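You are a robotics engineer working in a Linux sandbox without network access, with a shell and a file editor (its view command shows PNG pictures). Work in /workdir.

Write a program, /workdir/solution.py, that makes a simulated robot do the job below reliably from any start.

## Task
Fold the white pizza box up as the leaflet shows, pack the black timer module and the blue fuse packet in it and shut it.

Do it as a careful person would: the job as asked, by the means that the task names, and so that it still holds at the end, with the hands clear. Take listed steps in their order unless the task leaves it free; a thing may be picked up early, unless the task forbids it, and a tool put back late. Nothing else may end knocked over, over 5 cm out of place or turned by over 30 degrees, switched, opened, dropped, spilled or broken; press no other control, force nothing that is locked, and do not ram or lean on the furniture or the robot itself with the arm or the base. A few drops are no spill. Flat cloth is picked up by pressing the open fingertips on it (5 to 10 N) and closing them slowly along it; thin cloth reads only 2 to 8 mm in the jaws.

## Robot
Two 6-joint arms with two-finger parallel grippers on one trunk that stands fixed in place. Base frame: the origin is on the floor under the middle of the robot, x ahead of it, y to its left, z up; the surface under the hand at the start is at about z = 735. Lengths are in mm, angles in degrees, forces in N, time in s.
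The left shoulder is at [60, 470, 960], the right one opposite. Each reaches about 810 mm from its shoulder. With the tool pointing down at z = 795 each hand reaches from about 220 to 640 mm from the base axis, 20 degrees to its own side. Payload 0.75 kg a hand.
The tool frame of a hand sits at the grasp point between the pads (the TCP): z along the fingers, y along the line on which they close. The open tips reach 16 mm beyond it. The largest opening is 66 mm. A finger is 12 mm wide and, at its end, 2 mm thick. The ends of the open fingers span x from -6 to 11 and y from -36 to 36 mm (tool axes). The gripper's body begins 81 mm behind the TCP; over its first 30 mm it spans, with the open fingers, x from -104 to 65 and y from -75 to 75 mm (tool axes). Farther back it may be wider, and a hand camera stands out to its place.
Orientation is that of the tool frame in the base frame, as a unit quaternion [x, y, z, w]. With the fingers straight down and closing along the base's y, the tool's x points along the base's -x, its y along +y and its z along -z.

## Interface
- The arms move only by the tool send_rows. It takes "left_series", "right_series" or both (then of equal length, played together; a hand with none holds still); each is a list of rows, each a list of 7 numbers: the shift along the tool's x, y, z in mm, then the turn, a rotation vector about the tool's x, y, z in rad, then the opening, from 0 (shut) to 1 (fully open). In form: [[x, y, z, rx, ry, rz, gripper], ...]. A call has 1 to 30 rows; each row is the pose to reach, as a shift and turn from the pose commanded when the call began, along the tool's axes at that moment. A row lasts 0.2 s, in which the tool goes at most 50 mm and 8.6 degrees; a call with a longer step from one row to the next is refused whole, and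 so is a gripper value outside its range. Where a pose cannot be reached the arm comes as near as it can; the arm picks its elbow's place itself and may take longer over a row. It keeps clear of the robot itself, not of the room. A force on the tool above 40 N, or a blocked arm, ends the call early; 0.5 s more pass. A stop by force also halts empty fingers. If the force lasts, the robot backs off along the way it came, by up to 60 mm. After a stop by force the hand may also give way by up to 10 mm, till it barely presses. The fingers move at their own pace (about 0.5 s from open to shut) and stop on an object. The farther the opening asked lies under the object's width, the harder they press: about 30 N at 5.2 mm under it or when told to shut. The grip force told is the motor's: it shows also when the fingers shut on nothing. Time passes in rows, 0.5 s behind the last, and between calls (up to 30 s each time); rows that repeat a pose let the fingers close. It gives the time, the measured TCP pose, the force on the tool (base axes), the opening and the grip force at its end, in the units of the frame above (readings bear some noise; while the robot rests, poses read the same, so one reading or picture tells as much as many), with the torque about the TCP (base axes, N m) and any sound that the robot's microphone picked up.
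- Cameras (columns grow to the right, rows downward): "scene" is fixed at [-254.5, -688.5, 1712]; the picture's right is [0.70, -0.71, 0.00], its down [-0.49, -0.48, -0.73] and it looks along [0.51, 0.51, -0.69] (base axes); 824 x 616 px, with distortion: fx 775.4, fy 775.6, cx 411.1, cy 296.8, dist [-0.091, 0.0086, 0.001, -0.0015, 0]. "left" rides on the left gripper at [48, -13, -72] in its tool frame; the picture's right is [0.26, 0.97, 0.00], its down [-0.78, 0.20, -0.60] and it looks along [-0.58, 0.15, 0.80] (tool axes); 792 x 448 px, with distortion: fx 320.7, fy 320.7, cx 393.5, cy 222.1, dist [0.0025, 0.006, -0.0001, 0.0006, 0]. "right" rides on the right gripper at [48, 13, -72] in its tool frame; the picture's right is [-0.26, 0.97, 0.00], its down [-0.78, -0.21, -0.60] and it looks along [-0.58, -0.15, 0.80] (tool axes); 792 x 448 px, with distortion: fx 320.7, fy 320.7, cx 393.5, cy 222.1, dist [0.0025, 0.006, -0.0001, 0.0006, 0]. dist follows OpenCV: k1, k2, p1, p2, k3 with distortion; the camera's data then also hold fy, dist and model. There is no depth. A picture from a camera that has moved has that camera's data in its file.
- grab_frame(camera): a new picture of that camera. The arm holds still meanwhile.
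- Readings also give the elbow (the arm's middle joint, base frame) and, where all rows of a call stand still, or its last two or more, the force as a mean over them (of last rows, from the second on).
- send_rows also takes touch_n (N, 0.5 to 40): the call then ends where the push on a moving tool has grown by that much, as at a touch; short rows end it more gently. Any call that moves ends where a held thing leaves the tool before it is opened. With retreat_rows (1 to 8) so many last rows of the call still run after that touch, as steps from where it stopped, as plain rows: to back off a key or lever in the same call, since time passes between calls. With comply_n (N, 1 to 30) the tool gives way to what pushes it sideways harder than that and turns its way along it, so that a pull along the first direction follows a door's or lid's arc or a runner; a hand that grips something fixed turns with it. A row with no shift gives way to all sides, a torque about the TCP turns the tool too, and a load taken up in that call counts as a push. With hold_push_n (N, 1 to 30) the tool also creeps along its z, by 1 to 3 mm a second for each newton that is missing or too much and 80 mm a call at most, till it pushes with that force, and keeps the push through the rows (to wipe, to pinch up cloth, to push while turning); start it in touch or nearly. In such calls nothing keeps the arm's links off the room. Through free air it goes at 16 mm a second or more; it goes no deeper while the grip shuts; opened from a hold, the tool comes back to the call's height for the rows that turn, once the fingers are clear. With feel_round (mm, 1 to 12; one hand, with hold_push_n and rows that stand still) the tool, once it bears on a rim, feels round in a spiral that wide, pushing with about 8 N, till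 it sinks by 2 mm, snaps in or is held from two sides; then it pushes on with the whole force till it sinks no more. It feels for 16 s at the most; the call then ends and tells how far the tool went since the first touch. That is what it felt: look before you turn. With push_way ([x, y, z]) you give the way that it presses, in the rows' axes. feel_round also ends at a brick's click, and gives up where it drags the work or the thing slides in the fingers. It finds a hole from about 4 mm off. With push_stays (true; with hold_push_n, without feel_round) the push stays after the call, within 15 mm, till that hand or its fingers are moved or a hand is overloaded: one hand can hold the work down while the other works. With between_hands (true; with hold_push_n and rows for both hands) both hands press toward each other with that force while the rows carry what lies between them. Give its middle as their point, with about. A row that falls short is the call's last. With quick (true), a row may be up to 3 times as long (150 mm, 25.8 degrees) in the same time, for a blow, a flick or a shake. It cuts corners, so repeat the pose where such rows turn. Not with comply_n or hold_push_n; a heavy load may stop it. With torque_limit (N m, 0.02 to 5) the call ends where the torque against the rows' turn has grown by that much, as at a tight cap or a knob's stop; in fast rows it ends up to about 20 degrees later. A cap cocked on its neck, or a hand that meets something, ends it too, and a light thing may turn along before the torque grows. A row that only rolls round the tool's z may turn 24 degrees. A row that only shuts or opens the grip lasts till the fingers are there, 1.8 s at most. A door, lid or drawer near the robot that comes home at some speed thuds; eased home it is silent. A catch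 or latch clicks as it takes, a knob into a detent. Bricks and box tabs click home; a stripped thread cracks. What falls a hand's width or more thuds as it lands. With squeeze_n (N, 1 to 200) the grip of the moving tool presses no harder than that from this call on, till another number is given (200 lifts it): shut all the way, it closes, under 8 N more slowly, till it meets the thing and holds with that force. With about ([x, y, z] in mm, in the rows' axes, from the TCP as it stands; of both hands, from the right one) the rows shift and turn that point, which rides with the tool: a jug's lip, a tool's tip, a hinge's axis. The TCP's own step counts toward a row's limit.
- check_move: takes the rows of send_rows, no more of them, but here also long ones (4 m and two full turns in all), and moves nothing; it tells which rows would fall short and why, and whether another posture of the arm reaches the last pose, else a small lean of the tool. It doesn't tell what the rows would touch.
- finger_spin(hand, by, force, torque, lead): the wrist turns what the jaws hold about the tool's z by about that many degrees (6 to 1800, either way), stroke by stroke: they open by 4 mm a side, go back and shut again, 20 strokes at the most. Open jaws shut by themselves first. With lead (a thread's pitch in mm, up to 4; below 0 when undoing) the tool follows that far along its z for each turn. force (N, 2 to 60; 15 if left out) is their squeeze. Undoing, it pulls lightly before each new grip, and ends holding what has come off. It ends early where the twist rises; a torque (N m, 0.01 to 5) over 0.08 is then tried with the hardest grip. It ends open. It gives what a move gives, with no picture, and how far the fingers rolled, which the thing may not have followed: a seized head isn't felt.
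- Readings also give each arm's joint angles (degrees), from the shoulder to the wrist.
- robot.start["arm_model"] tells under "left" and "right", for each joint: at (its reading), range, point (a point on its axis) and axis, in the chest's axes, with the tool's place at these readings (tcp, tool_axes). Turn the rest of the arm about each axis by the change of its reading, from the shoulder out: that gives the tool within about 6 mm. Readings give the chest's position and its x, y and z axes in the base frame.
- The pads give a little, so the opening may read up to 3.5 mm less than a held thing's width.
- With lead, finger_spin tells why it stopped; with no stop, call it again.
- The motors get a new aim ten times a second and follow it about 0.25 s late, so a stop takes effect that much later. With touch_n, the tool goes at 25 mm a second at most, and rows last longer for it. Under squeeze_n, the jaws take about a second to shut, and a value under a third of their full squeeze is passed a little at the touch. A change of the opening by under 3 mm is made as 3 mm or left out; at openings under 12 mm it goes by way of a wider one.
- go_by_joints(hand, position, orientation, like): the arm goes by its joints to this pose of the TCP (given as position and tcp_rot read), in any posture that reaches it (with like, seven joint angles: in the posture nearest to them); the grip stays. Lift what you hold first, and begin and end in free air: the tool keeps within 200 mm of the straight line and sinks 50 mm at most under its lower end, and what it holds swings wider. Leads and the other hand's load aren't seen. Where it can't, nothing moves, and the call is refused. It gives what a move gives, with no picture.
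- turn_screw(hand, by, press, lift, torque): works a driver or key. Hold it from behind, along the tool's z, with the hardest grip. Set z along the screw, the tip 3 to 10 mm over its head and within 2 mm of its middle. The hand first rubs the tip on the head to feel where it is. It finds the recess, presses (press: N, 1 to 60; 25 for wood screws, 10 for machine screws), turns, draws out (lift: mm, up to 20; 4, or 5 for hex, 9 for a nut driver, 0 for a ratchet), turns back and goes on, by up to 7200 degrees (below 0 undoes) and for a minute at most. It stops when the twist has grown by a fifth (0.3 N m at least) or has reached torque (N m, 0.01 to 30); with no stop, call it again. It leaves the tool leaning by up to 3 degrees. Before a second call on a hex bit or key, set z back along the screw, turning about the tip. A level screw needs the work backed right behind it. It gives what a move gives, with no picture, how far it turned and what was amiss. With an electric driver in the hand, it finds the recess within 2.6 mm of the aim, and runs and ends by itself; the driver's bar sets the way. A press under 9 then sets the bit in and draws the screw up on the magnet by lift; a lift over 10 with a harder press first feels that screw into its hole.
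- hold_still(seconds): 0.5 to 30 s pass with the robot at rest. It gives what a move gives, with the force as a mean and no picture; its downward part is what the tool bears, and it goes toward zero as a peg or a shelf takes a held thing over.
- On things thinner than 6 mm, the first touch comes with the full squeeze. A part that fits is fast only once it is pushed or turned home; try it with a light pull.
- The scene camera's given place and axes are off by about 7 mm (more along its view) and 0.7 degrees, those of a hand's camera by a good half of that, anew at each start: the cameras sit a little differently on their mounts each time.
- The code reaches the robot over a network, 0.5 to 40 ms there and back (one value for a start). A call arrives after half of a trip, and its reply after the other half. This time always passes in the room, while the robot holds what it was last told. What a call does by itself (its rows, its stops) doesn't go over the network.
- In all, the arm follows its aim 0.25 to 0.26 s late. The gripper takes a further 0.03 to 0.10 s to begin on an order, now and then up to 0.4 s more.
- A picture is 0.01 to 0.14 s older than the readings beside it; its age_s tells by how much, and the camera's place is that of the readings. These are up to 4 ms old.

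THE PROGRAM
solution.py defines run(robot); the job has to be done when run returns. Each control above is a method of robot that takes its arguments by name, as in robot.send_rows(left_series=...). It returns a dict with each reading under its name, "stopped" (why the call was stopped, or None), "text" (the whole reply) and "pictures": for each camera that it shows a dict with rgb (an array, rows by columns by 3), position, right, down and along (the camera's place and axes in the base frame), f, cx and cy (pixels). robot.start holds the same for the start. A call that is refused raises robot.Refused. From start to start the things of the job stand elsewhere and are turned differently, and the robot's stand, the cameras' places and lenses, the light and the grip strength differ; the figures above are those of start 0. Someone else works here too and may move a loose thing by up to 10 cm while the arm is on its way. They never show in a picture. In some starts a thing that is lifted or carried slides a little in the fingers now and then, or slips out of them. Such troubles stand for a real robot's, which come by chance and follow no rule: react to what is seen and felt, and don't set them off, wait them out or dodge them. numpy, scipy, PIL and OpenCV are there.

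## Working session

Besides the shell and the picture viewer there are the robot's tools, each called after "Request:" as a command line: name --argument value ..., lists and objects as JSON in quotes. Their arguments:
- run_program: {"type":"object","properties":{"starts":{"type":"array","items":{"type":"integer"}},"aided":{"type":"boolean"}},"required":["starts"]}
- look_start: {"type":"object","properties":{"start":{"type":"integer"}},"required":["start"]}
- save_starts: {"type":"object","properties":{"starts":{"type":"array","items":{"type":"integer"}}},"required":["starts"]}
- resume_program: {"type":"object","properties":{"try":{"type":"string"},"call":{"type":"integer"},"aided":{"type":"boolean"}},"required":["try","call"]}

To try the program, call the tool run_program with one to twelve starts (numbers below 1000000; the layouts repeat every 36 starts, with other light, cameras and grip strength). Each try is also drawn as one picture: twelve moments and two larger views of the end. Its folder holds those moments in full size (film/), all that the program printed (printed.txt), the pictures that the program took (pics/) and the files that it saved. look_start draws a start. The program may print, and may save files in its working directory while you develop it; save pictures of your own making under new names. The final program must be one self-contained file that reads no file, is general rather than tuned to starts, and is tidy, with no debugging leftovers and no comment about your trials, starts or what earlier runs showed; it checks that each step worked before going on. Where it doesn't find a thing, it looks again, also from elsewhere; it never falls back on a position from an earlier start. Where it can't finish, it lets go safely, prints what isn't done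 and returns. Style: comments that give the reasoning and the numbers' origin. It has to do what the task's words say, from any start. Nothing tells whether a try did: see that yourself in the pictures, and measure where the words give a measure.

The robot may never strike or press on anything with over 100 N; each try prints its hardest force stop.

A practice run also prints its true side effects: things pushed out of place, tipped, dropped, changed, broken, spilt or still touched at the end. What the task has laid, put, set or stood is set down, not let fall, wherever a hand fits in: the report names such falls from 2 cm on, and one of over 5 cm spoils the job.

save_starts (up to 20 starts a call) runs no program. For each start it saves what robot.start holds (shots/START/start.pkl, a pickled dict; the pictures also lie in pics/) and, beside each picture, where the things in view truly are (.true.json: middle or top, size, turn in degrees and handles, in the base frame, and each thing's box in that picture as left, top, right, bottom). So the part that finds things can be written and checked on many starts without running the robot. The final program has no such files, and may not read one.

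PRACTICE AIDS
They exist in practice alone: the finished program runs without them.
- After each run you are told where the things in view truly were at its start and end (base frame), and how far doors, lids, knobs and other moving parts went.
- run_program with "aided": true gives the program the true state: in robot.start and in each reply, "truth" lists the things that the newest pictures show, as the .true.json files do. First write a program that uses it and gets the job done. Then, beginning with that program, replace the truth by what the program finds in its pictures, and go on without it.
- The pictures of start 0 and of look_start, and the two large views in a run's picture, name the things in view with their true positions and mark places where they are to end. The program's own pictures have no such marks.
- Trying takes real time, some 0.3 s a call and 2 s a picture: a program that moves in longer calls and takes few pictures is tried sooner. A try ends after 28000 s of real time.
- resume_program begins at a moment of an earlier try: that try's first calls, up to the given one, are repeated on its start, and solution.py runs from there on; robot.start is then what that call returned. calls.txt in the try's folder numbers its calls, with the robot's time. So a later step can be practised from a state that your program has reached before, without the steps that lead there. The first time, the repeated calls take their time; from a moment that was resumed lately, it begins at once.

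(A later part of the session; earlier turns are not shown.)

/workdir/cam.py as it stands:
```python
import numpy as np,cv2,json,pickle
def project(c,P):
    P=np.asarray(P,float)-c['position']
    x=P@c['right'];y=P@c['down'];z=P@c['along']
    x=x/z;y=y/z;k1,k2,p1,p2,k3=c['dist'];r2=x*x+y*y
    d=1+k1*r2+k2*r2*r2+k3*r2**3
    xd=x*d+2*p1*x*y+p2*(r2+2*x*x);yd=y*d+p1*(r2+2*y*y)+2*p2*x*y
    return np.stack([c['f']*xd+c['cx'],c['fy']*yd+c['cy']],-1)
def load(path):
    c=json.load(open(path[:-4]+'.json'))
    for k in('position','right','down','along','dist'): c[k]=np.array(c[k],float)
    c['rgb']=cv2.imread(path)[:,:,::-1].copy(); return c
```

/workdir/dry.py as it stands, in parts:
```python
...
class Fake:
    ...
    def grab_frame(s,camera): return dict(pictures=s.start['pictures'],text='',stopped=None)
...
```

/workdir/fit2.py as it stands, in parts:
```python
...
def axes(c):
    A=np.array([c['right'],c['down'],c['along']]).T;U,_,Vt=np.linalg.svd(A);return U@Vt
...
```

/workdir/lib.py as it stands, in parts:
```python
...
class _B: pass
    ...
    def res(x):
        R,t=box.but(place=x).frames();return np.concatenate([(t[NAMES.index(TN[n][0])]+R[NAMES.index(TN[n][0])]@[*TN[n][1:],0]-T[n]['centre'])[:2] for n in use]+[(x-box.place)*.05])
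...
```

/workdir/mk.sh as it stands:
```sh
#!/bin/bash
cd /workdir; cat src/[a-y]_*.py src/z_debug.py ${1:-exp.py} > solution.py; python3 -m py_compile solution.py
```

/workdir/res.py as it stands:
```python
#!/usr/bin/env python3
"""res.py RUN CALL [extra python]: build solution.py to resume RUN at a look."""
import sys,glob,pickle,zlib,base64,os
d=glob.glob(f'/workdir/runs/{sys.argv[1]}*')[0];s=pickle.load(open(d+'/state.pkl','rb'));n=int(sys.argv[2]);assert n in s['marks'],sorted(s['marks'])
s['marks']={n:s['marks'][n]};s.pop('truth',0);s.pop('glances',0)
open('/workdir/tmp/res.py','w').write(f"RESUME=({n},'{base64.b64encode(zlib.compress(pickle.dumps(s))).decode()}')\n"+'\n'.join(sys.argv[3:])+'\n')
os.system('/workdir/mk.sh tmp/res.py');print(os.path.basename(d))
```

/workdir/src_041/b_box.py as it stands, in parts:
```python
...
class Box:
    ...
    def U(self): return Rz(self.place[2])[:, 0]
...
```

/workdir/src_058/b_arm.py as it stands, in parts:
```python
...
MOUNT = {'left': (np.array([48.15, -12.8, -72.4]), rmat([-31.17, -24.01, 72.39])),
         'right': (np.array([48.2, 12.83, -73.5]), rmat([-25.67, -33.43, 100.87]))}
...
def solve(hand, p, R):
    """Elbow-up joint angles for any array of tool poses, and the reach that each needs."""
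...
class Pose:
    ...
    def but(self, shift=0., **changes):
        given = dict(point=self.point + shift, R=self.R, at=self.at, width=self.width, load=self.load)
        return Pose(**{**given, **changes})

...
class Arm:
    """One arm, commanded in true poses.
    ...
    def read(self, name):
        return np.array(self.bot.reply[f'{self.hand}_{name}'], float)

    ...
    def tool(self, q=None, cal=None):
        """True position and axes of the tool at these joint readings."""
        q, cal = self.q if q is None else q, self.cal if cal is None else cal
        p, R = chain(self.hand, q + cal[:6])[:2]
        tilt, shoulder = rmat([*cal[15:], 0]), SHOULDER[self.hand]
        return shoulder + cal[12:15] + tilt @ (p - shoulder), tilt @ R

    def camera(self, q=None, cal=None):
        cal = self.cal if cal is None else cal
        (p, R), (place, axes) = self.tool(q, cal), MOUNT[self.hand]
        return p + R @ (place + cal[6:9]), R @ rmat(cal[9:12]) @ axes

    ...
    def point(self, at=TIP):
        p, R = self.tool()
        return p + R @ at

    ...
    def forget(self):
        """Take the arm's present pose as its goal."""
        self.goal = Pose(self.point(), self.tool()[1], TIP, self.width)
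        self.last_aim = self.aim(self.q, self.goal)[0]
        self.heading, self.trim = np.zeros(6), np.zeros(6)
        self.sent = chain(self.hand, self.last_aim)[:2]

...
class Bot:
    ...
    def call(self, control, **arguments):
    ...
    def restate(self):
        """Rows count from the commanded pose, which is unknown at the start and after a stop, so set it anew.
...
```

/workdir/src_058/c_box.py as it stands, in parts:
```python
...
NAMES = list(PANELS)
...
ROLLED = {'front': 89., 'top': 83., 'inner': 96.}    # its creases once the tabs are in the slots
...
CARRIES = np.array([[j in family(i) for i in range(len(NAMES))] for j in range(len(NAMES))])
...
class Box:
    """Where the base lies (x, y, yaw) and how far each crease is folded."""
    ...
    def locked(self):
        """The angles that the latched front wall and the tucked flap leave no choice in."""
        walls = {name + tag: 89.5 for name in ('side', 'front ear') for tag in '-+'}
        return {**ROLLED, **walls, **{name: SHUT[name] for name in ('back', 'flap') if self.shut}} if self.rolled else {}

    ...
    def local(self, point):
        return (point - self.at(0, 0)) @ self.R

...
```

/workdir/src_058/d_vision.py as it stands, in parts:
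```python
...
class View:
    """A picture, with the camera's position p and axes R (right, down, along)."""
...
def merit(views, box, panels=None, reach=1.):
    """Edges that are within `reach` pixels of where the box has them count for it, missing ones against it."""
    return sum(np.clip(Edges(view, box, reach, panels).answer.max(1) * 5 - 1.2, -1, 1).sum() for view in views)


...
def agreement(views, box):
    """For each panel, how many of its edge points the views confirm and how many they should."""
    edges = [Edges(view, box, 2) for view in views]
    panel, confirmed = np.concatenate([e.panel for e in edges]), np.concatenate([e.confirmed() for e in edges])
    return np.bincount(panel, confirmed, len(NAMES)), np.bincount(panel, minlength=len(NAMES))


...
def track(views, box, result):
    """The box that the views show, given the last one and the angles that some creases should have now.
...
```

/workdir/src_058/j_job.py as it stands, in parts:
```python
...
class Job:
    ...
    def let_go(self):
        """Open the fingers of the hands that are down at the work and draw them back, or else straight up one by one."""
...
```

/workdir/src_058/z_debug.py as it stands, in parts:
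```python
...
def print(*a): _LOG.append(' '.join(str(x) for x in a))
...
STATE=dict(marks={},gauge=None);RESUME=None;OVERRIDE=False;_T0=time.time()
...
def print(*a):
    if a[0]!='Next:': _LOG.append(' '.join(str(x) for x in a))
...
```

```bash
cd /workdir; cat > tmp/t83.py <<'E'
from lib import *
from lib import _B
# t83.py RUN CALRUN "place" "angles" n1 n2 ..: track an unaided try's looks offline
st=pickle.load(open(f'/workdir/runs/{sys.argv[2]}/state.pkl','rb'));d=f'/workdir/runs/{sys.argv[1]}/pics/'
def view(n,hand):
    pic=load(f'{d}{n:03d}_{hand}.png');v=View(pic);place,axes=MOUNT[hand];R=v.R@axes.T;U,_,Vt=np.linalg.svd(R);R=U@Vt;q=solve(hand,v.p-R@place,R)[0]
    arm=Arm.__new__(Arm);arm.hand=hand;arm.cal=st['cal'][hand=='right'];return View(pic,*arm.camera(q))
box=Box(eval(sys.argv[3]),{**Box(angles=ROLLED).locked(),**eval(sys.argv[4])})
for a in sys.argv[5:]:
    n,*res=a.split(':');n=int(n);res=eval(res[0].replace('=',':')) if res else {}
    V=[view(n-1,'left'),view(n,'right')];best=None
    for turn in(0,-45,45,-90,90):
        b=track(V,box.but(place=box.place+[0,0,turn]),res)
        if b:
            c,e=agreement(V,b)
            if c.sum()>.7*e.sum(): best=b;break
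    if not best: print(n,'lost');continue
    box=best;fl=[(round(merit(V,box.but({'flap':a}),CARRIES[NAMES.index('flap')])),a) for a in range(-6,90,3)]
    print(n,box.place,{k:round(v) for k,v in box.angle.items() if k in('back','lid','flap','wing-','wing+','front','top','inner')},c.sum(),e.sum(),'flap edges',c[6],e[6],sorted(fl)[::-1][:4],flush=True)
E
./py tmp/t83.py 059_start149 060_start149 "(381,120,170)" "{'back ear-':88,'back ear+':88,'flap':16}" "362:{'flap'=16}" "379:{'flap'=54}" "396:{'wing-'=16}" 407 "425:{'wing+'=16}" "438:{'wing+'=97}" 450 "464:{'wing-'=97}" 476 490 499 516 529 544 560 576
```

```text
362 [382.7 117.1 169.4] {'front': 89, 'top': 83, 'inner': 96, 'back': 0, 'lid': 0, 'flap': 19, 'wing-': 2, 'wing+': 1} 306.0 344 flap edges 66.0 66 [(68, 24), (68, 21), (67, 18), (66, 15)]
379 [382.8 117.  169.4] {'front': 89, 'top': 83, 'inner': 96, 'back': 0, 'lid': 0, 'flap': 50, 'wing-': 2, 'wing+': 2} 296.0 327 flap edges 47.0 48 [(46, 51), (44, 48), (36, 45), (33, 36)]
396 [382.9 120.  169.3] {'front': 89, 'top': 83, 'inner': 96, 'back': -1, 'lid': 1, 'flap': 49, 'wing-': 18, 'wing+': 2} 297.0 327 flap edges 47.0 48 [(51, 51), (45, 48), (38, 45), (32, 42)]
407 [ 380.   119.1 -169.8] {'front': 72, 'top': 48, 'inner': 40, 'back': 0, 'lid': 0, 'flap': 49, 'wing-': 19, 'wing+': 1} 312.0 342 flap edges 68.0 68 [(68, 51), (68, 48), (60, 45), (39, 42)]
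425 [ 379.2  121.9 -170. ] {'front': 89, 'top': 83, 'inner': 96, 'back': 0, 'lid': 0, 'flap': 50, 'wing-': 19, 'wing+': 17} 316.0 337 flap edges 42.0 42 [(43, 51), (39, 48), (28, 45), (5, 18)]
438 [ 379.7  121.2 -170. ] {'front': 89, 'top': 83, 'inner': 96, 'back': 0, 'lid': 0, 'flap': 51, 'wing-': 20, 'wing+': 96} 307.0 327 flap edges 41.0 41 [(41, 51), (36, 48), (26, 54), (20, 45)]
450 [363.1  98.9 160.1] {'front': 89, 'top': 83, 'inner': 96, 'back': 1, 'lid': -1, 'flap': 51, 'wing-': 20, 'wing+': 96} 288.0 316 flap edges 30.0 31 [(31, 54), (30, 51), (30, 48), (2, 57)]
464 [363.4  98.2 160. ] {'front': 89, 'top': 83, 'inner': 96, 'back': 0, 'lid': 0, 'flap': 50, 'wing-': 98, 'wing+': 96} 299.0 350 flap edges 38.0 49 [(38, 51), (38, 48), (36, 54), (14, 45)]
476 [461.5  39.6 120. ] {'front': 89, 'top': 83, 'inner': 96, 'back': 0, 'lid': 0, 'flap': 51, 'wing-': 98, 'wing+': 96} 333.0 355 flap edges 41.0 41 [(41, 54), (41, 51), (37, 48), (21, 57)]
490 [440.4   2.5  49.9] {'front': 89, 'top': 83, 'inner': 96, 'back': 0, 'lid': 0, 'flap': 49, 'wing-': 98, 'wing+': 95} 351.0 367 flap edges 35.0 35 [(36, 48), (35, 54), (35, 51), (24, 45)]
499 [402.  -40.3  30.1] {'front': 89, 'top': 83, 'inner': 96, 'back': -1, 'lid': 2, 'flap': 48, 'wing-': 98, 'wing+': 95} 311.0 325 flap edges 56.0 56 [(56, 51), (56, 48), (56, 45), (54, 42)]
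516 [417.5 -53.1  33.3] {'front': 89, 'top': 83, 'inner': 96, 'back': 0, 'lid': 0, 'flap': 47, 'wing-': 98, 'wing+': 95} 244.0 256 flap edges 33.0 34 [(34, 54), (34, 51), (34, 48), (34, 45)]
529 [364.1 -40.5  -0.2] {'front': 89, 'top': 83, 'inner': 96, 'back': -1, 'lid': 2, 'flap': 26, 'wing-': 98, 'wing+': 96} 360.0 382 flap edges 68.0 68 [(68, 30), (68, 27), (68, 24), (68, 21)]
544 [364.  -39.9  -0.2] {'front': 89, 'top': 83, 'inner': 96, 'back': 0, 'lid': 0, 'flap': 24, 'wing-': 97, 'wing+': 95} 306.0 316 flap edges 35.0 35 [(35, 63), (35, 60), (35, 57), (35, 54)]
560 [364.5 -39.8  -0.1] {'front': 89, 'top': 83, 'inner': 96, 'back': 0, 'lid': -1, 'flap': 22, 'wing-': 97, 'wing+': 95} 288.0 298 flap edges 35.0 35 [(35, 63), (35, 60), (35, 57), (35, 54)]
576 [364.9 -38.9  -0.1] {'front': 89, 'top': 83, 'inner': 96, 'back': 0, 'lid': -1, 'flap': 21, 'wing-': 97, 'wing+': 95} 307.0 317 flap edges 35.0 35 [(35, 63), (35, 60), (35, 57), (35, 54)]
```

```bash
cd /workdir; cat src/f_plan.py; sed -n '/^class Room/,/^class Good/p' src/e_room.py | head -90
```

```text
# ---------------------------------------------------------------- choosing a way and a place
class Strokes:
    """The ways in which one hand could do its part: for each a cost and a few poses of the stroke.

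    `card` are balls that the hand has to keep clear of. A hand that `presses` needs the table under
    its tip and keeps its fingers clear too.
    """

    def __init__(self, costs, stroke, card, presses=False):
        self.ways, self.cost, self.presses = list(costs), np.array(list(costs.values()), float), presses
        self.poses = [stroke(*way) for way in self.ways]
        self.p, self.R, self.point, self.balls = (
            np.array([[part(pose) for pose in poses] for poses in self.poses])
            for part in (lambda x: x.p, lambda x: x.R, lambda x: x.point, Pose.balls))
        body = self.balls[:, :, :len(BODY)]
        near = (self.balls if presses else body).reshape(len(self.ways), -1, 4)
        # The balls are about 5 mm fuller than the hand and the card together.
        self.clear = 5 + np.minimum((body[..., 2] - body[..., 3]).min((1, 2)) - TABLE + 5, gaps(near, card[None])[:, 0])

    def gaps_to(self, other, stages=slice(None)):
        """Room between the two hands for each pair of ways. A hand with one pose stands still.
        Less than 8 mm is heavily marked down."""
        mine, last = self.balls.shape[1], other.balls.shape[1] - 1
        least = np.min([gaps(self.balls[:, k], other.balls[:, min(k, last)]) for k in range(mine)[stages]], 0)
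        return np.minimum(least + 2, 5 * (least - 8))

    def rate(self, room, hand, places):
        """For each place of the box and each way: the room that it has, and how far its wrist keeps to its side."""
        turn, origin = Rz(places[:, 2]), places * [1, 1, 0]
        p, point = (origin[:, None, None] + np.einsum('nij,wkj->nwki', turn, x) for x in (self.p, self.point))
        R = turn[:, None, None] @ self.R
        score = np.minimum(joint_room(hand, p, R), self.clear)
        if self.presses:
            score = np.minimum(score, room.on_table(point).min(-1) + 15)
        n, w = np.nonzero(score > -30)
        balls = self.balls.reshape(len(self.ways), -1, 4)[w]
        centres = origin[n, None] + balls[..., :3] @ turn[n].transpose(0, 2, 1)
        score[n, w] = np.minimum(score[n, w], room.hand_room(centres, balls[..., 3]) + 8)
        return score, ((p - HAND * R[..., 2])[..., 1] * -SIGN[hand]).min(-1)


class Team:
    """The strokes of the working hand, and those of the other hand for each thing that it has to do."""

    def __init__(self, work, *helps, hands=('left', 'right')):
        self.work, self.helps, self.hands = work, helps, hands
        self.gaps = [work.gaps_to(strokes) for strokes in helps]

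    def rate(self, room, places):
        """For each place: the best score, and the hand, the way and the helping ways that give it."""
        rows, options = np.arange(len(places)), []
        for index, hand in enumerate(self.hands):
            (score, side), picks = self.work.rate(room, hand, places), []
            for strokes, gap in zip(self.helps, self.gaps):
                own, own_side = strokes.rate(room, 'left' if hand == 'right' else 'right', places)
                # With the wrists 50 mm apart sideways the forearms cannot cross.
                pair = np.minimum(np.minimum(own[:, None], gap), side[..., None] + own_side[:, None] - 50) - strokes.cost
                picks.append(pair.argmax(2))
                score = np.minimum(score, pair.max(2))
            score = score - self.work.cost
            way = score.argmax(1)
            options.append(np.column_stack([score[rows, way], 0 * rows + index, way, *(pick[rows, way] for pick in picks)]))
        best = np.array(options)[np.array(options)[..., 0].argmax(0), rows]
        return best[:, 0], best[:, 1:].astype(int)

    def scores(self, room, places):
        return np.concatenate([self.rate(room, places[i:i + 30])[0] for i in range(0, len(places), 30)])

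    def choose(self, room, place):
        """Score, working hand, its way and the helping ways at one place."""
        (score,), ((hand, way, *picks),) = self.rate(room, np.array([place], float))
        return score, self.hands[hand], self.work.ways[way], [s.ways[i] for s, i in zip(self.helps, picks)]


def fingertip(point, direction, tilt, roll):
    """The shut fingers on a point, leaning toward a compass direction."""
    way = Rz(direction) @ X
    R = leaning(way, tilt, np.cross(Z, way)) @ Rz(roll)
    return Pose(point, R, low_corner(R))


def fingertip_ways(spots, directions=range(0, 360, 30), tilts=(15, 27, 40), rolls=(0, 90, -90)):
    """A lean of 27 degrees presses best; the first spots are the better ones."""
    return {(spot, direction, tilt, roll): i / 2 + abs(tilt - 27) / 8 for i, spot in enumerate(spots)
            for direction, tilt, roll in product(directions, tilts, rolls)}


GRID = np.stack(np.meshgrid(np.arange(300, 581, 20.), np.arange(-160, 201, 20.), np.arange(-180, 180, 10.), indexing='ij'), -1)
PLACES = GRID.reshape(-1, 3)
SLIDE_MM = np.array([1, 1, 2.5])    # how far the ends of the box go per mm and per degree


def difference(a, b):
    return np.concatenate([(a - b)[..., :2], wrap(a - b)[..., 2:]], -1)


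def lying_room(room, box, places):
    """How well the box would lie at these places: clear of other things and well on the table."""
    here = box.but(place=(0, 0, 0))
    points, scores = np.vstack([here.at(0, 0), here.at(0, 110), here.rim()]), []
    for some in np.array_split(places, len(places) // 500 + 1):
        placed = (some * [1, 1, 0])[:, None] + points @ Rz(some[:, 2]).transpose(0, 2, 1)
        scores += [*np.minimum(room.card_room(placed), (room.on_table(placed[:, :2]) - [45, 0]).min(-1))]
    return np.array(scores)


def routes(room, box):
    """Length of the shortest slide from where the box lies to each place of the grid, and each one's forerunner."""
    tight = np.maximum(18 - lying_room(room, box, PLACES), 0)
    index, edges = np.arange(len(PLACES)).reshape(GRID.shape[:3]), []
    for step in product((-1, 0, 1), repeat=3):
        a, b = index.ravel(), np.roll(index, step, (0, 1, 2)).ravel()
        length = norm(difference(PLACES[a], PLACES[b]) * SLIDE_MM, axis=1)
        # Tight places are not ruled out but dear, since the box may start in one.
        edges.append(np.column_stack([a, b, length * (1 + (tight[a] + tight[b]) ** 2 / 100)])[(0 < length) & (length < 40)])
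    a, b, cost = np.vstack(edges).T
    start = norm(difference(PLACES, box.place) * SLIDE_MM, axis=1).argmin()
    length, before = dijkstra(coo_matrix((cost, (a.astype(int), b.astype(int)))), indices=start, return_predecessors=True)
    return np.where(tight > 0, np.inf, length), before


def has_handle(box):
    return max(box.angle['side-'], box.angle['side+']) > 65


def best_place(room, box, coming):
    """The place of the grid that serves the longest run of the coming steps and is not far to slide to,
    and its score for the first of them. A score of 0 will do; 8 allows for a slide that ends a little off.

    Without a wall to take it by the blank slips under the fingers, so then a slide costs three times as much.
    """
    length = routes(room, box)[0]
    alive = np.flatnonzero(length < max(600, length.min() + 300))
    first = np.full(len(PLACES), -np.inf)
    first[alive] = coming[0].team(box).scores(room, PLACES[alive])
    goals = alive = np.flatnonzero(first >= min(8 if has_handle(box) else 5, first.max() - 3))
    worth = 10 * first - length * (1 if has_handle(box) else 3)
    for done, step in zip(coming, coming[1:]):
        box = box.but(done.result)
        if len(alive) and not step.done(box):
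            score = step.team(box).scores(room, PLACES[alive])
            alive, score = alive[score > 3], score[score > 3]
            worth[alive] += 4 * score + (70 if has_handle(box) else 200)    # for a slide saved
    goal = goals[worth[goals].argmax()]
    return goal, first[goal]
class Room:
    """Where the table begins and what stands on it, from calibrated views of the flat blank."""

    def __init__(self, views, box):
        blank = grown(footprint(box), 8)
        ring = grown(blank, 24) & ~blank
        seen, mat, wood, green = np.zeros((4, *blank.shape))
        for view in views:
            colour, inside, clear = from_above(view, 0)
            colour, clear = np.log(colour + 8), inside & clear
            if (ring & clear).sum() > 100:
                # Tints are taken against the mat beside the blank, which cancels the camera's colour cast.
                r, g, b = np.moveaxis(colour - np.median(colour[ring & clear], 0), -1, 0)
                seen += clear
                mat += clear & (np.abs(r - b) < .11) & (np.abs(2 * g - r - b) < .11) & (g < .3)
                wood += clear & (r - b > .35) & (r > g) & (r - b < .9)
                green += clear & (2 * g - r - b > .2) & (g > r)
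        mat, wood, green = (votes > seen * .5 for votes in (mat, wood, green))
        mat = cv2.morphologyEx(np.uint8(mat), cv2.MORPH_OPEN, np.ones((3, 3), np.uint8)) > 0
        labels = cv2.connectedComponents(np.uint8(mat | blank))[1]
        mat &= labels == labels[blank][0]
        # The mat begins a centimetre behind the table's edge; the blank hides some of that line.
        first = mat.argmax(0)
        usable = mat.any(0) & ~blank[first - 2, np.arange(len(first))] & (seen[first - 2, np.arange(len(first))] > 0)
        if usable.sum() < 20:
            raise Trouble('the edge of the table was not seen')
        self.line = least_squares(lambda c: np.polyval(c, MAP_Y[usable]) - MAP_X[first[usable]],
                                  [0, np.percentile(MAP_X[first[usable]], 30)], loss='cauchy', f_scale=3).x
        taken = ~(mat | wood | blank) & (seen > 0) & (self.on_table(MAP) > 20)
        taken = cv2.morphologyEx(np.uint8(taken), cv2.MORPH_OPEN, np.ones((5, 5), np.uint8)) > 0
        self.board = np.median(MAP[green & taken], 0) if (green & taken).sum() > 50 else None
        low = np.zeros_like(taken) if self.board is None else norm(MAP - self.board, axis=-1) < 190
        self.to_any, self.to_tall = (distance_transform_edt(~cells) * CELL for cells in (taken, taken & ~low))

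    def on_table(self, points):
        """How far points lie behind the table's front edge."""
        return points[..., 0] - np.polyval(self.line, points[..., 1])

    def look_up(self, distances, points):
        cell = np.clip((points[..., :2] - MAP[0, 0]) / CELL + .5, 0, np.array(distances.shape) - 1).astype(int)
        return distances[cell[..., 0], cell[..., 1]]

    def card_room(self, points):
        """How far points of the card keep from other things and from the robot."""
        return np.minimum(self.look_up(self.to_any, points), points[..., 0] - TRUNK_X).min(-1)

    def hand_room(self, centres, radii):
        """The same for the balls of a hand, which may pass over the board and its goods (26 mm high)."""
        low = np.maximum(self.look_up(self.to_any, centres), centres[..., 2] - TABLE - 26)
        return (np.minimum(np.minimum(low, self.look_up(self.to_tall, centres) + 15), trunk_room(centres)) - radii).min(-1)


def trunk_room(points):
    """Distance from the trunk, less the 14 mm that the robot's own check keeps from it and the 6 mm
    by which a pressing hand is commanded beyond its place."""
    return np.hypot(np.maximum(points[..., 0] - TRUNK_X, 0), np.maximum(points[..., 2] - TRUNK_Z, 0)) - 20


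def detail(image):
    """What is left of a picture in cells of 1 mm without its broad shading."""
    return cv2.GaussianBlur(np.float32(image), (0, 0), 1.5) - cv2.GaussianBlur(np.float32(image), (0, 0), 6)


class Good:
```

```bash
cd /workdir; cat > res2.py <<'E'
#!/usr/bin/env python3
"""res2.py CALRUN CALL STAGE "place" "angles" [extra python]: resume an unaided try with another run's calibration."""
import sys,pickle,zlib,base64,os,numpy as np
s=pickle.load(open(f'/workdir/runs/{sys.argv[1]}/state.pkl','rb'));n=int(sys.argv[2])
A={'front':89,'top':83,'inner':96,**{k+t:89.5 for k in('side','front ear','back ear') for t in'-+'},**eval(sys.argv[5])}
s['marks']={n:(np.array(eval(sys.argv[4]),float),A,{},int(sys.argv[3]))};s.pop('truth',0);s.pop('glances',0)
open('/workdir/tmp/res.py','w').write(f"RESUME=({n},'{base64.b64encode(zlib.compress(pickle.dumps(s))).decode()}')\n"+'\n'.join(sys.argv[6:])+'\n')
os.system('/workdir/mk.sh tmp/res.py')
E
chmod +x res2.py; ./res2.py 060_start149 446 6 "(402,-40.3,30.1)" "{'flap':48,'wing-':98,'wing+':95}" "fine(Raise,2)"; ./py tmp/t83.py 059_start152 060_start152 "(400,-20,0)" "{'back ear-':88,'back ear+':88,'flap':52,'wing-':97,'wing+':95,'back':45}" "534:{'back'=45,'lid'=4}" 563 574 605
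```

```text
534 [402.7 -19.8  30.1] {'front': 89, 'top': 83, 'inner': 96, 'back': 42, 'lid': 7, 'flap': 51, 'wing-': 101, 'wing+': 97} 293.0 327 flap edges 35.0 46 [(37, 51), (-4, 21), (-6, 24), (-10, 48)]
563 [402.9 -19.8  30.1] {'front': 89, 'top': 83, 'inner': 96, 'back': 42, 'lid': 6, 'flap': 52, 'wing-': 101, 'wing+': 97} 288.0 326 flap edges 35.0 46 [(37, 51), (25, 54), (-2, 24), (-10, 21)]
574 [397.8 -58.8 -19.5] {'front': 89, 'top': 83, 'inner': 96, 'back': 43, 'lid': 2, 'flap': 54, 'wing-': 101, 'wing+': 99} 261.0 340 flap edges 39.0 52 [(37, 54), (-3, 51), (-8, 57), (-12, 30)]
605 [397.8 -58.6 -19.4] {'front': 89, 'top': 83, 'inner': 96, 'back': 44, 'lid': 1, 'flap': 55, 'wing-': 101, 'wing+': 99} 277.0 339 flap edges 44.0 52 [(42, 54), (34, 57), (-8, 51), (-12, 30)]
```

Request:
resume_program --try "059_start149" --call 446 --aided true

```text
start 149: the program ran to its end; ended at 1522 s after 287 calls; force stops 1, the hardest at 42 N; side effects: none; picture: runs/061_start149/film.png
truly, at the start (base frame, mm): white pizza box middle [389.0, 1.0, 736.0], turned -2.0 degrees; black timer module middle [470.0, -244.0, 752.0], turned -94.0 degrees; white pizza box inside top [389.0, 2.0, 738.0], turned -2.0 degrees; blue fuse packet middle [390.0, -239.0, 752.0], turned -94.0 degrees; yellow towel middle [609.0, -437.0, 759.0], its own corners [[627.0, -353.0, 738.0], [683.0, -443.0, 740.0], [641.0, -587.0, 748.0], [632.0, -372.0, 775.0]], 24% lying open; white pizza box left side middle [276.0, 5.0, 736.0], turned to 0.0 degrees (shut 90.0, open 0.0); white pizza box left back ear middle [279.0, 87.0, 736.0], turned to 0.0 degrees (shut 90.0, open 0.0); small goods board middle [425.0, -241.0, 739.0], turned -94.0 degrees; white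 pizza box back wall middle [392.0, 84.0, 736.0], turned to -0.0 degrees (shut 90.0, open 0.0); white pizza box left lid wing middle [292.0, 168.0, 736.0], turned to 0.0 degrees (shut 90.0, open 0.0); white pizza box left front ear middle [273.0, -80.0, 736.0], turned to -0.0 degrees (shut 90.0, open 0.0); white pizza box lid middle [395.0, 162.0, 736.0], turned to -0.0 degrees (shut 90.0, open 0.0); white pizza box front wall middle [386.0, -82.0, 736.0], turned to -0.0 degrees (shut 90.0, open 0.0); white pizza box wall top middle [385.0, -107.0, 736.0], turned to -0.0 degrees (shut 90.0, open 0.0); white pizza box inner wall middle [384.0, -132.0, 736.0], turned to 0.0 degrees (shut 90.0, open 0.0); white pizza box lid flap middle [397.0, 235.0, 736.0], turned to 0.0 degrees (shut 90.0, open 0.0)
truly, at the end (base frame, mm): white pizza box middle [343.0, -73.0, 736.0], turned 1.0 degrees; black timer module middle [470.0, -244.0, 752.0], turned -94.0 degrees; white pizza box inside top [343.0, -72.0, 738.0], turned 1.0 degrees; blue fuse packet middle [390.0, -239.0, 752.0], turned -94.0 degrees; white pizza box wall top middle [344.0, -132.0, 780.0], turned to 82.3 degrees (shut 90.0, open 0.0); white pizza box inner wall middle [344.0, -128.0, 759.0], turned to 96.6 degrees (shut 90.0, open 0.0); white pizza box front wall middle [344.0, -135.0, 758.0], turned to 89.4 degrees (shut 90.0, open 0.0); white pizza box right front ear middle [409.0, -131.0, 758.0], turned to 89.5 degrees (shut 90.0, open 0.0); white pizza box left front ear middle [279.0, -132.0, 758.0], turned to 89.5 degrees (shut 90.0, open 0.0); white pizza box left lid wing middle [257.0, 90.0, 752.0], turned to 98.1 degrees (shut 90.0, open 0.0); white pizza box right side middle [435.0, -72.0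, 758.0], turned to 89.1 degrees (shut 90.0, open 0.0); white pizza box lid flap middle [341.0, 161.0, 740.0], turned to 13.2 degrees (shut 90.0, open 0.0); white pizza box left side middle [251.0, -74.0, 758.0], turned to 89.4 degrees (shut 90.0, open 0.0); white pizza box right back ear middle [410.0, -13.0, 758.0], turned to 87.6 degrees (shut 90.0, open 0.0); white pizza box lid middle [341.0, 88.0, 737.0], turned to -0.1 degrees (shut 90.0, open 0.0); white pizza box left back ear middle [275.0, -15.0, 758.0], turned to 88.2 degrees (shut 90.0, open 0.0)
truly, parts that move: white pizza box left side turns from 90 (shut) to 0 (open) degrees: 0 at the start, 0 to 138.3 on the way, 89.4 at the end; white pizza box left back ear turns from 90 (shut) to 0 (open) degrees: 0 at the start, -8.3 to 152.8 on the way, 88.2 at the end; white pizza box back wall turns from 90 (shut) to 0 (open) degrees: -0 at the start, -2.2 to 14.7 on the way, 0 at the end; white pizza box left lid wing turns from 90 (shut) to 0 (open) degrees: 0 at the start, 0 to 164.4 on the way, 98.1 at the end; white pizza box left front ear turns from 90 (shut) to 0 (open) degrees: -0 at the start, -8.3 to 147 on the way, 89.5 at the end; white pizza box lid turns from 90 (shut) to 0 (open) degrees: -0 at the start, -0.9 to 2.5 on the way, -0.1 at the end; white pizza box front wall turns from 90 (shut) to 0 (open) degrees: -0 at the start, -0.1 to 92.1 on the way, 89.4 at the end; white pizza box wall top turns from 90 (shut) to 0 (open) degrees: -0 at the start, -0 to 82.6 on the way, 82.3 at the end
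        ~~~~~~~~^^^^^^^^^^^^^^^^^^^^^^^^^^^^^^^^
  File "solution.py", line 2172, in finish
    raise Trouble(f'the step "{step}" did not work')
<run_path>.Trouble: the step "raise back" did not work
```

```bash
cd /workdir; head -20 runs/061_start149/log.txt | cut -c1-220; ./py tmp/t20.py 061_start149 450 490 x | cut -c1-150
```

```text
  look 451 fr=89 to=82 in=96 fl=50 si-=90 fe-=90 be-=88 si+=89 fe+=90 be+=88 |[400.7 -41.   30. ] off [0.5 0.5 0.1]  308/325 0.2s 
STEP raise back 8 ['left', (1, 15), [((30, 0), 30, 27, 90)]]
    glance 456 right 8/9 [ 0.   0.  -0.2] off [ 0.6  0.5 -0.1] 
    glance 458 left 31/31 [0.2 0.3 0.3] off [0.8 0.8 0.2] 
    short 461 5.5 [-5.9 10.6  3.5]
Trying again: BUG Traceback (most recent call last):
  File "solution.py", line 2325, in attempt
    try: action(*a);return True
         ~~~~~~^^^^
  File "solution.py", line 2310, in new
    r=old(self,*a,**k)
  File "solution.py", line 1444, in perform
    self.run()
    ~~~~~~~~^^
  File "solution.py", line 2295, in run
    if stop: raise Enough
             ^^^^^^^^^^^^
<run_path>.Enough

  look 488 fr=89 to=82 in=96 fl=28 si-=90 fe-=90 be-=88 wi-=98 si+=89 fe+=90 be+=88 wi+=96 |[414.3 -51.7  32. ] off [0.1 0.4 0.2] fl+18 240/256 3.2s BADTraceback (most recent call last):
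  File "/workdir/tmp/t20.py", line 7, in <module>
    m=max(k for k in st['marks'] if k<=a);box=Box(*st['truth'][m])
                                                   ~~~~~~~~~~~^^^
KeyError: 446
```

```bash
cd /workdir; ./py tmp/t20.py 061_start149 455 486 x | cut -c1-150; ./sum.py 061
```

```text
455 send_ 15/15 t1042 | [  0.2 221.1  81.2] w66 F[-0.6  0.1  1.1] | [31.3  1.7 25.4] w0 F[ 0.  -0.1  1.5] bw-0 l0 lf50 ls90 rs89
456 grab_ 0/0 t1042 | [  0.2 221.1  81.2] w66 F[-0.6  0.1  1.1] | [31.3  1.7 25.4] w0 F[ 0.  -0.1  1.5] bw-0 l0 lf50 ls90 rs89
457 send_ 0/6 t1044 | [ -0.  221.8  80.8] w66 F[-0.7  0.8  0.3] | [26.7  0.3  2.3] w0 F[-3.8 -2.1 22. ] bw0 l0 lf50 ls90 rs89
458 grab_ 0/0 t1044 | [ -0.  221.8  80.8] w66 F[-0.7  0.8  0.3] | [26.7  0.3  2.3] w0 F[-3.8 -2.1 22. ] bw0 l0 lf50 ls90 rs89
459 send_ 2/0 t1045 | [  0.9 215.3  48.4] w66 F[-0.3 11.4 10.8] | [26.7  0.4  2.3] w0 F[-2.7 -0.3 21. ] bw0 l-0 lf49 rlw96 rs89
460 send_ 1/0 t1046 | [  0.9 218.8  26.7] w66 F[-0.1  9.6  4.9] | [29.4 -5.2  2.6] w0 F[-1.8 -1.1 19.6] bw0 l-0 lf9 rlw96 rs89
461 send_ 1/0 t1047 | [  0.7 218.7  23.3] w66 F[ 0.2 12.1  3.5] | [29.4 -5.2  2.6] w0 F[-2.1 -2.  21.5] bw0 l-0 lf3 rlw96 rs89
462 send_ 2/0 t1048 | [  0.7 214.3  21.8] w66 F[ 0.2 20.  10.2] | [30.5 -9.3  2.2] w0 F[-1.6 -3.4 19.8] bw1 l-1 lf2 rlw96 rs89
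463 send_ 2/0 t1049 | [ -1.7 206.9  30.7] w66 F[-0.8 14.6  1. ] | [ 31.8 -13.2   2.6] w0 F[-1.9 -5.1 18.9] bw0 l-1 lf18 rlw96 rs89
464 send_ 2/0 t1050 | [  0.9 188.6  62.3] w66 F[ 0.5  0.7 -2. ] | [ 32.2 -13.2   2.9] w0 F[-2.7 -4.7 20.4] bw0 l-1 lf29 rlw96 rs89
465 send_ 2/0 t1050 | [  0.2 182.2  82.8] w66 F[ 0.1  0.6 -2.3] | [ 31.8 -13.2   2.8] w0 F[-2.2 -3.7 19.8] bw0 l-1 lf28 ls90 rs89
466 send_ 2/0 t1052 | [  0.  172.3 100.8] w66 F[ 0.2 -0.3 -1.9] | [ 31.8 -13.2   2.8] w0 F[-2.7 -4.1 19.2] bw0 l-1 lf28 ls90 rs89
467 send_ 2/0 t1052 | [  0.7 159.5 120.4] w66 F[ 0.2 -0.2 -2.2] | [ 31.8 -13.2   2.8] w0 F[-3.1 -5.2 20.2] bw0 l-1 lf28 ls90 rs89
468 send_ 2/0 t1054 | [ -0.9 146.2 133.8] w66 F[0.3 3.4 0.4] | [ 31.8 -13.2   2.8] w0 F[-3.2 -3.9 19.4] bw0 l-1 lf28 ls90 rs89
469 send_ 2/0 t1054 | [ -1.6 129.6 147.3] w66 F[-0.8  3.9  0.4] | [ 31.8 -13.2   2.8] w0 F[-3.1 -4.  20.9] bw0 l-1 rlw96 ls90 rs89
470 send_ 2/0 t1055 | [ -1.  111.4 159. ] w66 F[-0.1  3.6 -0.2] | [ 32.1 -13.    3.2] w0 F[-3.1 -4.1 19.9] bw0 l-1 rlw96 ls90 rs89
471 send_ 2/0 t1056 | [ -1.7  91.4 168.2] w66 F[-1.3  4.1 -0.3] | [ 32.1 -13.    3.2] w0 F[-3.  -4.3 21.2] bw0 l-1 rlw96 ls90 rs89
472 send_ 2/0 t1057 | [ -1.1  70.5 172.9] w66 F[-1.   4.2 -0.1] | [ 32.1 -13.    3.2] w0 F[-2.5 -4.3 20.6] bw0 l-1 rlw96 ls90 rs89
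473 send_ 2/0 t1058 | [ -0.7  47.8 178.7] w66 F[-0.7  5.5 -0.2] | [ 32.1 -13.    3.2] w0 F[-2.5 -4.3 19.9] bw0 l-1 rlw96 ls90 rs89
474 send_ 2/0 t1059 | [ -2.3  27.8 179.3] w66 F[-1.   5.  -0.9] | [ 32.1 -13.    3.2] w0 F[-3.5 -3.6 20.8] bw0 l-1 rlw96 ls90 rs89
475 send_ 2/0 t1060 | [ -0.3   9.5 177.4] w66 F[-0.6  7.  -1. ] | [ 32.1 -13.    3.2] w0 F[-2.4 -4.6 20.9] bw0 l-1 rlw96 ls90 rs89
476 send_ 1/0 t1061 | [ -1.    1.2 175.5] w66 F[-0.   7.2 -1.2] | [ 32.1 -13.    3.2] w0 F[-3.4 -4.4 20.5] bw0 l-1 rlw96 ls90 rs89
477 hold_ 0/0 t1069 | [ -1.9   0.2 175.2] w66 F[-0.5  4.3 -0.5] | [ 32.4 -13.    2.8] w0 F[-2.8 -5.1 21.2] bw0 l-1 rlw96 ls90 rs89
478 send_ 2/2 t1070 | [ -0.7  34.6 178.1] w66 F[ 0.9 -5.2  0.2] | [ 32.4 -13.    2.8] w0 F[-3.  -4.8 21.4] bw0 l-1 rlw96 ls90 rs89
479 send_ 2/2 t1071 | [ -1.9  76.7 172.3] w66 F[ 0.8 -5.3  0. ] | [ 32.4 -13.    2.8] w0 F[-2.7 -4.7 21.1] bw0 l-1 rlw96 ls90 rs89
480 send_ 2/2 t1072 | [ -1.  116.4 156.2] w66 F[ 0.5 -3.4 -0.6] | [ 32.1 -13.    2.6] w0 F[-2.6 -4.3 20.5] bw0 l-1 rlw96 ls90 rs89
481 send_ 2/2 t1073 | [  0.3 147.9 133.7] w66 F[ 0.7 -3.  -0.7] | [ 32.1 -13.    2.6] w0 F[-2.4 -5.9 20.3] bw0 l-1 lf28 ls90 rs89
482 send_ 2/2 t1074 | [ -0.  172.6 119.1] w66 F[ 0.3 -3.1 -0.4] | [ 32.1 -13.    2.6] w0 F[-1.7 -4.5 21.1] bw0 l-1 lf28 ls90 rs89
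483 send_ 2/2 t1075 | [ -0.8 174.3 168.2] w66 F[ 1.2  0.2 -1.8] | [31.9 -9.6  3.6] w0 F[-0.1 -1.   0.3] bw0 l-1 lf28 ls90 rs89
484 send_ 2/2 t1076 | [ -0.3 174.9 191.3] w66 F[ 0.2  0.7 -2. ] | [32.8 -3.  22.6] w0 F[ 3.9  0.1 -1.9] bw0 l-1 rlw96 ls90 rs89
485 send_ 2/2 t1077 | [ -0.3 174.9 191.3] w66 F[ 0.5 -0.2 -1.9] | [32.5 -4.  64.3] w0 F[-0.1 -0.1 -2.7] bw0 l-1 rlw96 ls90 rs89
486 send_ 0/9 t1080 | [ -0.1 174.3 192.6] w66 F[ 0.  -0.4 -2. ] | [ 20.4  -7.4 141.1] w14 F[ 0.1 -0.2 -1.6] bw0 lf28 rlw96 ls90 rs89
== start149 @401,-41,30 !!BUG Traceback (most recent call last):!! END <run_path>.Enough raisba[8l]=0/0/28/98/96(moved 18)#488 {#488 [0.1 0.4 0.2] fl+18 240/256 3.2s BAD} D>362,-63,10 {#502 [ 0.4 -0.2 0.2] fl+16 262/311 0.2s BAD} D>339,-78,-0 !!BUG Traceback (most recent call last):!! END <run_path>.Enough raisba[10l]=0/0/15/98/96#542 {#542 [0.5 0.7 0.2] fl+9 259/293 2.7s BAD} !!BUG Traceback (most recent call last):!! END <run_path>.Enough raisba[8l]=0/0/14/98/96#580 !!BUG Traceback (most recent call last):!! END <run_path>.Enough raisba[4l]=0/0/13/98/96#612 D>341,-59,0 !!BUG Traceback (most recent call last):!! END <run_path>.Enough raisba[1l]=0/0/13/98/96#664 !!BUG Traceback (most recent call last):!! END <run_path>.Enough raisba[-3l]=0/0/13/98/96#682 D>339,-77,0 !!BUG Traceback (most recent call last):!! END <run_path>.Enough raisba[0l]=0/0/13/98/96#731 END <run_path>.Trouble: the step "raise back" did not work | 
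```

```bash
cd /workdir; cat > tmp/x152.py <<'E'
def main(robot):
    _N[0]=RESUME[0];STATE.update(pickle.loads(zlib.decompress(base64.b64decode(RESUME[1]))));STATE['gauge']=[Box(p) for p in STATE['g']]
    box=Box((397.8,-58.6,-19.4))
    def show():
        print(_N[0],' | '.join(f"{n} {box.local(np.array(e['centre'],float))} {e.get('now',e.get('yaw'))}" for n,e in TRUTH.items() if e['n']==max(x['n'] for x in TRUTH.values()) and 'ear' not in n and 'towel' not in n))
    show()
    for c in('scene','left','right'): robot.grab_frame(camera=c)
    show()
    b=type('B',(),{})();b.reply=dict(robot.start)
    for h,c in zip(('left','right'),STATE['cal']):
        a=Arm(b,h);a.cal=c;print(h,box.local(a.point()),a.width,a.read('ft_force')@box.R,(box.R.T@a.tool()[1]).T)
    J=Job(robot)
    for a,c in zip(J.bot.arms,STATE['cal']): a.cal=c;a.forget()
    J.bot.restate();show();Bot.ROWS=2;call=Bot.call
    def c2(self,*a,**k):
        r=call(self,*a,**k);show();print('    ',*(f'{box.local(a.point())} w{a.width:.0f} {a.read("ft_force")@box.R}' for a in self.arms));return r
    Bot.call=c2;J.let_go()
E
./res2.py 060_start152 569 8 "(397.8,-58.6,-19.4)" "{}" "$(cat tmp/x152.py)"
```

```text
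(no output)
```

Request:
resume_program --try "059_start152" --call 569 --aided true

```text
start 152: the program ran to its end; ended at 1282 s after 0 calls; force stops 0; side effects: ship box roll is still touched; ship box lid is still touched; ship box flap is still touched; picture: runs/062_start152/film.png
truly, at the start (base frame, mm): white pizza box middle [438.0, 47.0, 736.0], turned -2.0 degrees; black timer module middle [412.0, -228.0, 752.0], turned 80.0 degrees; white pizza box inside top [438.0, 49.0, 738.0], turned -2.0 degrees; blue fuse packet middle [490.0, -242.0, 752.0], turned 80.0 degrees; small goods board middle [456.0, -236.0, 739.0], turned 80.0 degrees; white pizza box left side middle [324.0, 52.0, 736.0], turned to 0.0 degrees (shut 90.0, open 0.0); white pizza box inner wall middle [432.0, -86.0, 736.0], turned to 0.0 degrees (shut 90.0, open 0.0); white pizza box left front ear middle [321.0, -34.0, 736.0], turned to -0.0 degrees (shut 90.0, open 0.0); white pizza box left back ear middle [328.0, 134.0, 736.0], turned to 0.0 degrees (shut 90.0, open 0.0); white pizza box wall top middle [433.0, -61.0, 736.0], turned to -0.0 degrees (shut 90.0, open 0.0); white pizza box front wall middle [434.0, -36.0, 736.0], turned to -0.0 degrees (shut 90.0, open 0.0); white pizza box left lid wing middle [342.0, 215.0, 736.0], turned to 0.0 degrees (shut 90.0, open 0.0); white pizza box back wall middle [441.0, 130.0, 736.0], turned to -0.0 degrees (shut 90.0, open 0.0); white pizza box right front ear middle [547.0, -43.0, 736.0], turned to -0.0 degrees (shut 90.0, open 0.0); white pizza box lid middle [444.0, 208.0, 736.0], turned to -0.0 degrees (shut 90.0, open 0.0); white pizza box right side middle [551.0, 42.0, 736.0], turned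 to 0.0 degrees (shut 90.0, open 0.0)
truly, at the end (base frame, mm): white pizza box middle [401.0, -82.0, 753.0], turned -24.0 degrees; black timer module middle [388.0, -34.0, 753.0], turned -20.0 degrees; white pizza box inside top [402.0, -80.0, 754.0], turned -24.0 degrees; blue fuse packet middle [450.0, -68.0, 754.0], turned 65.0 degrees; white pizza box wall top middle [383.0, -122.0, 810.0], turned to 76.7 degrees (shut 90.0, open 0.0); white pizza box lid flap middle [389.0, -109.0, 851.0], turned to 55.6 degrees (shut 90.0, open 0.0); white pizza box front wall middle [379.0, -131.0, 790.0], turned to 90.7 degrees (shut 90.0, open 0.0); white pizza box inner wall middle [382.0, -124.0, 790.0], turned to 102.1 degrees (shut 90.0, open 0.0); white pizza box back wall middle [428.0, -23.0, 757.0], turned to 90.6 degrees (shut 90.0, open 0.0); white pizza box lid middle [413.0, -56.0, 816.0], turned to 62.3 degrees (shut 90.0, open 0.0); white pizza box left back ear middle [365.0, 2.0, 758.0], turned to 90.1 degrees (shut 90.0, open 0.0); white pizza box right front ear middle [439.0, -154.0, 789.0], turned to 90.9 degrees (shut 90.0, open 0.0); white pizza box left front ear middle [321.0, -101.0, 789.0], turned to 90.9 degrees (shut 90.0, open 0.0); white pizza box left lid wing middle [331.0, -33.0, 807.0], turned to 100.6 degrees (shut 90.0, open 0.0); white pizza box right back ear middle [487.0, -53.0, 758.0], turned to 90.1 degrees (shut 90.0, open 0.0); white pizza box right lid wing middle [485.0, -102.0, 807.0], turned to 97.8 degrees (shut 90.0, open 0.0)
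truly, parts that move: white pizza box left side turns from 90 (shut) to 0 (open) degrees: 0 at the start, 0 to 139.7 on the way, 89.5 at the end; white pizza box inner wall turns from 90 (shut) to 0 (open) degrees: 0 at the start, 0 to 110.1 on the way, 102.1 at the end; white pizza box left front ear turns from 90 (shut) to 0 (open) degrees: -0 at the start, -11.3 to 146.6 on the way, 90.9 at the end; white pizza box left back ear turns from 90 (shut) to 0 (open) degrees: 0 at the start, -11.3 to 152.4 on the way, 90.1 at the end; white pizza box wall top turns from 90 (shut) to 0 (open) degrees: -0 at the start, -0 to 89.9 on the way, 76.7 at the end; white pizza box front wall turns from 90 (shut) to 0 (open) degrees: -0 at the start, -1.3 to 91.1 on the way, 90.7 at the end; white pizza box left lid wing turns from 90 (shut) to 0 (open) degrees: 0 at the start, 0 to 168.2 on the way, 100.6 at the end; white pizza box back wall turns from 90 (shut) to 0 (open) degrees: -0 at the start, -3.3 to 90.6 on the way, 90.6 at the end
" for n,e in TRUTH.items() if e['n']==max(x['n'] for x in TRUTH.values()) and 'ear' not in n and 'towel' not in n))
                                                     ~^^^^^^^^^^
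KeyError: 'centre'
```

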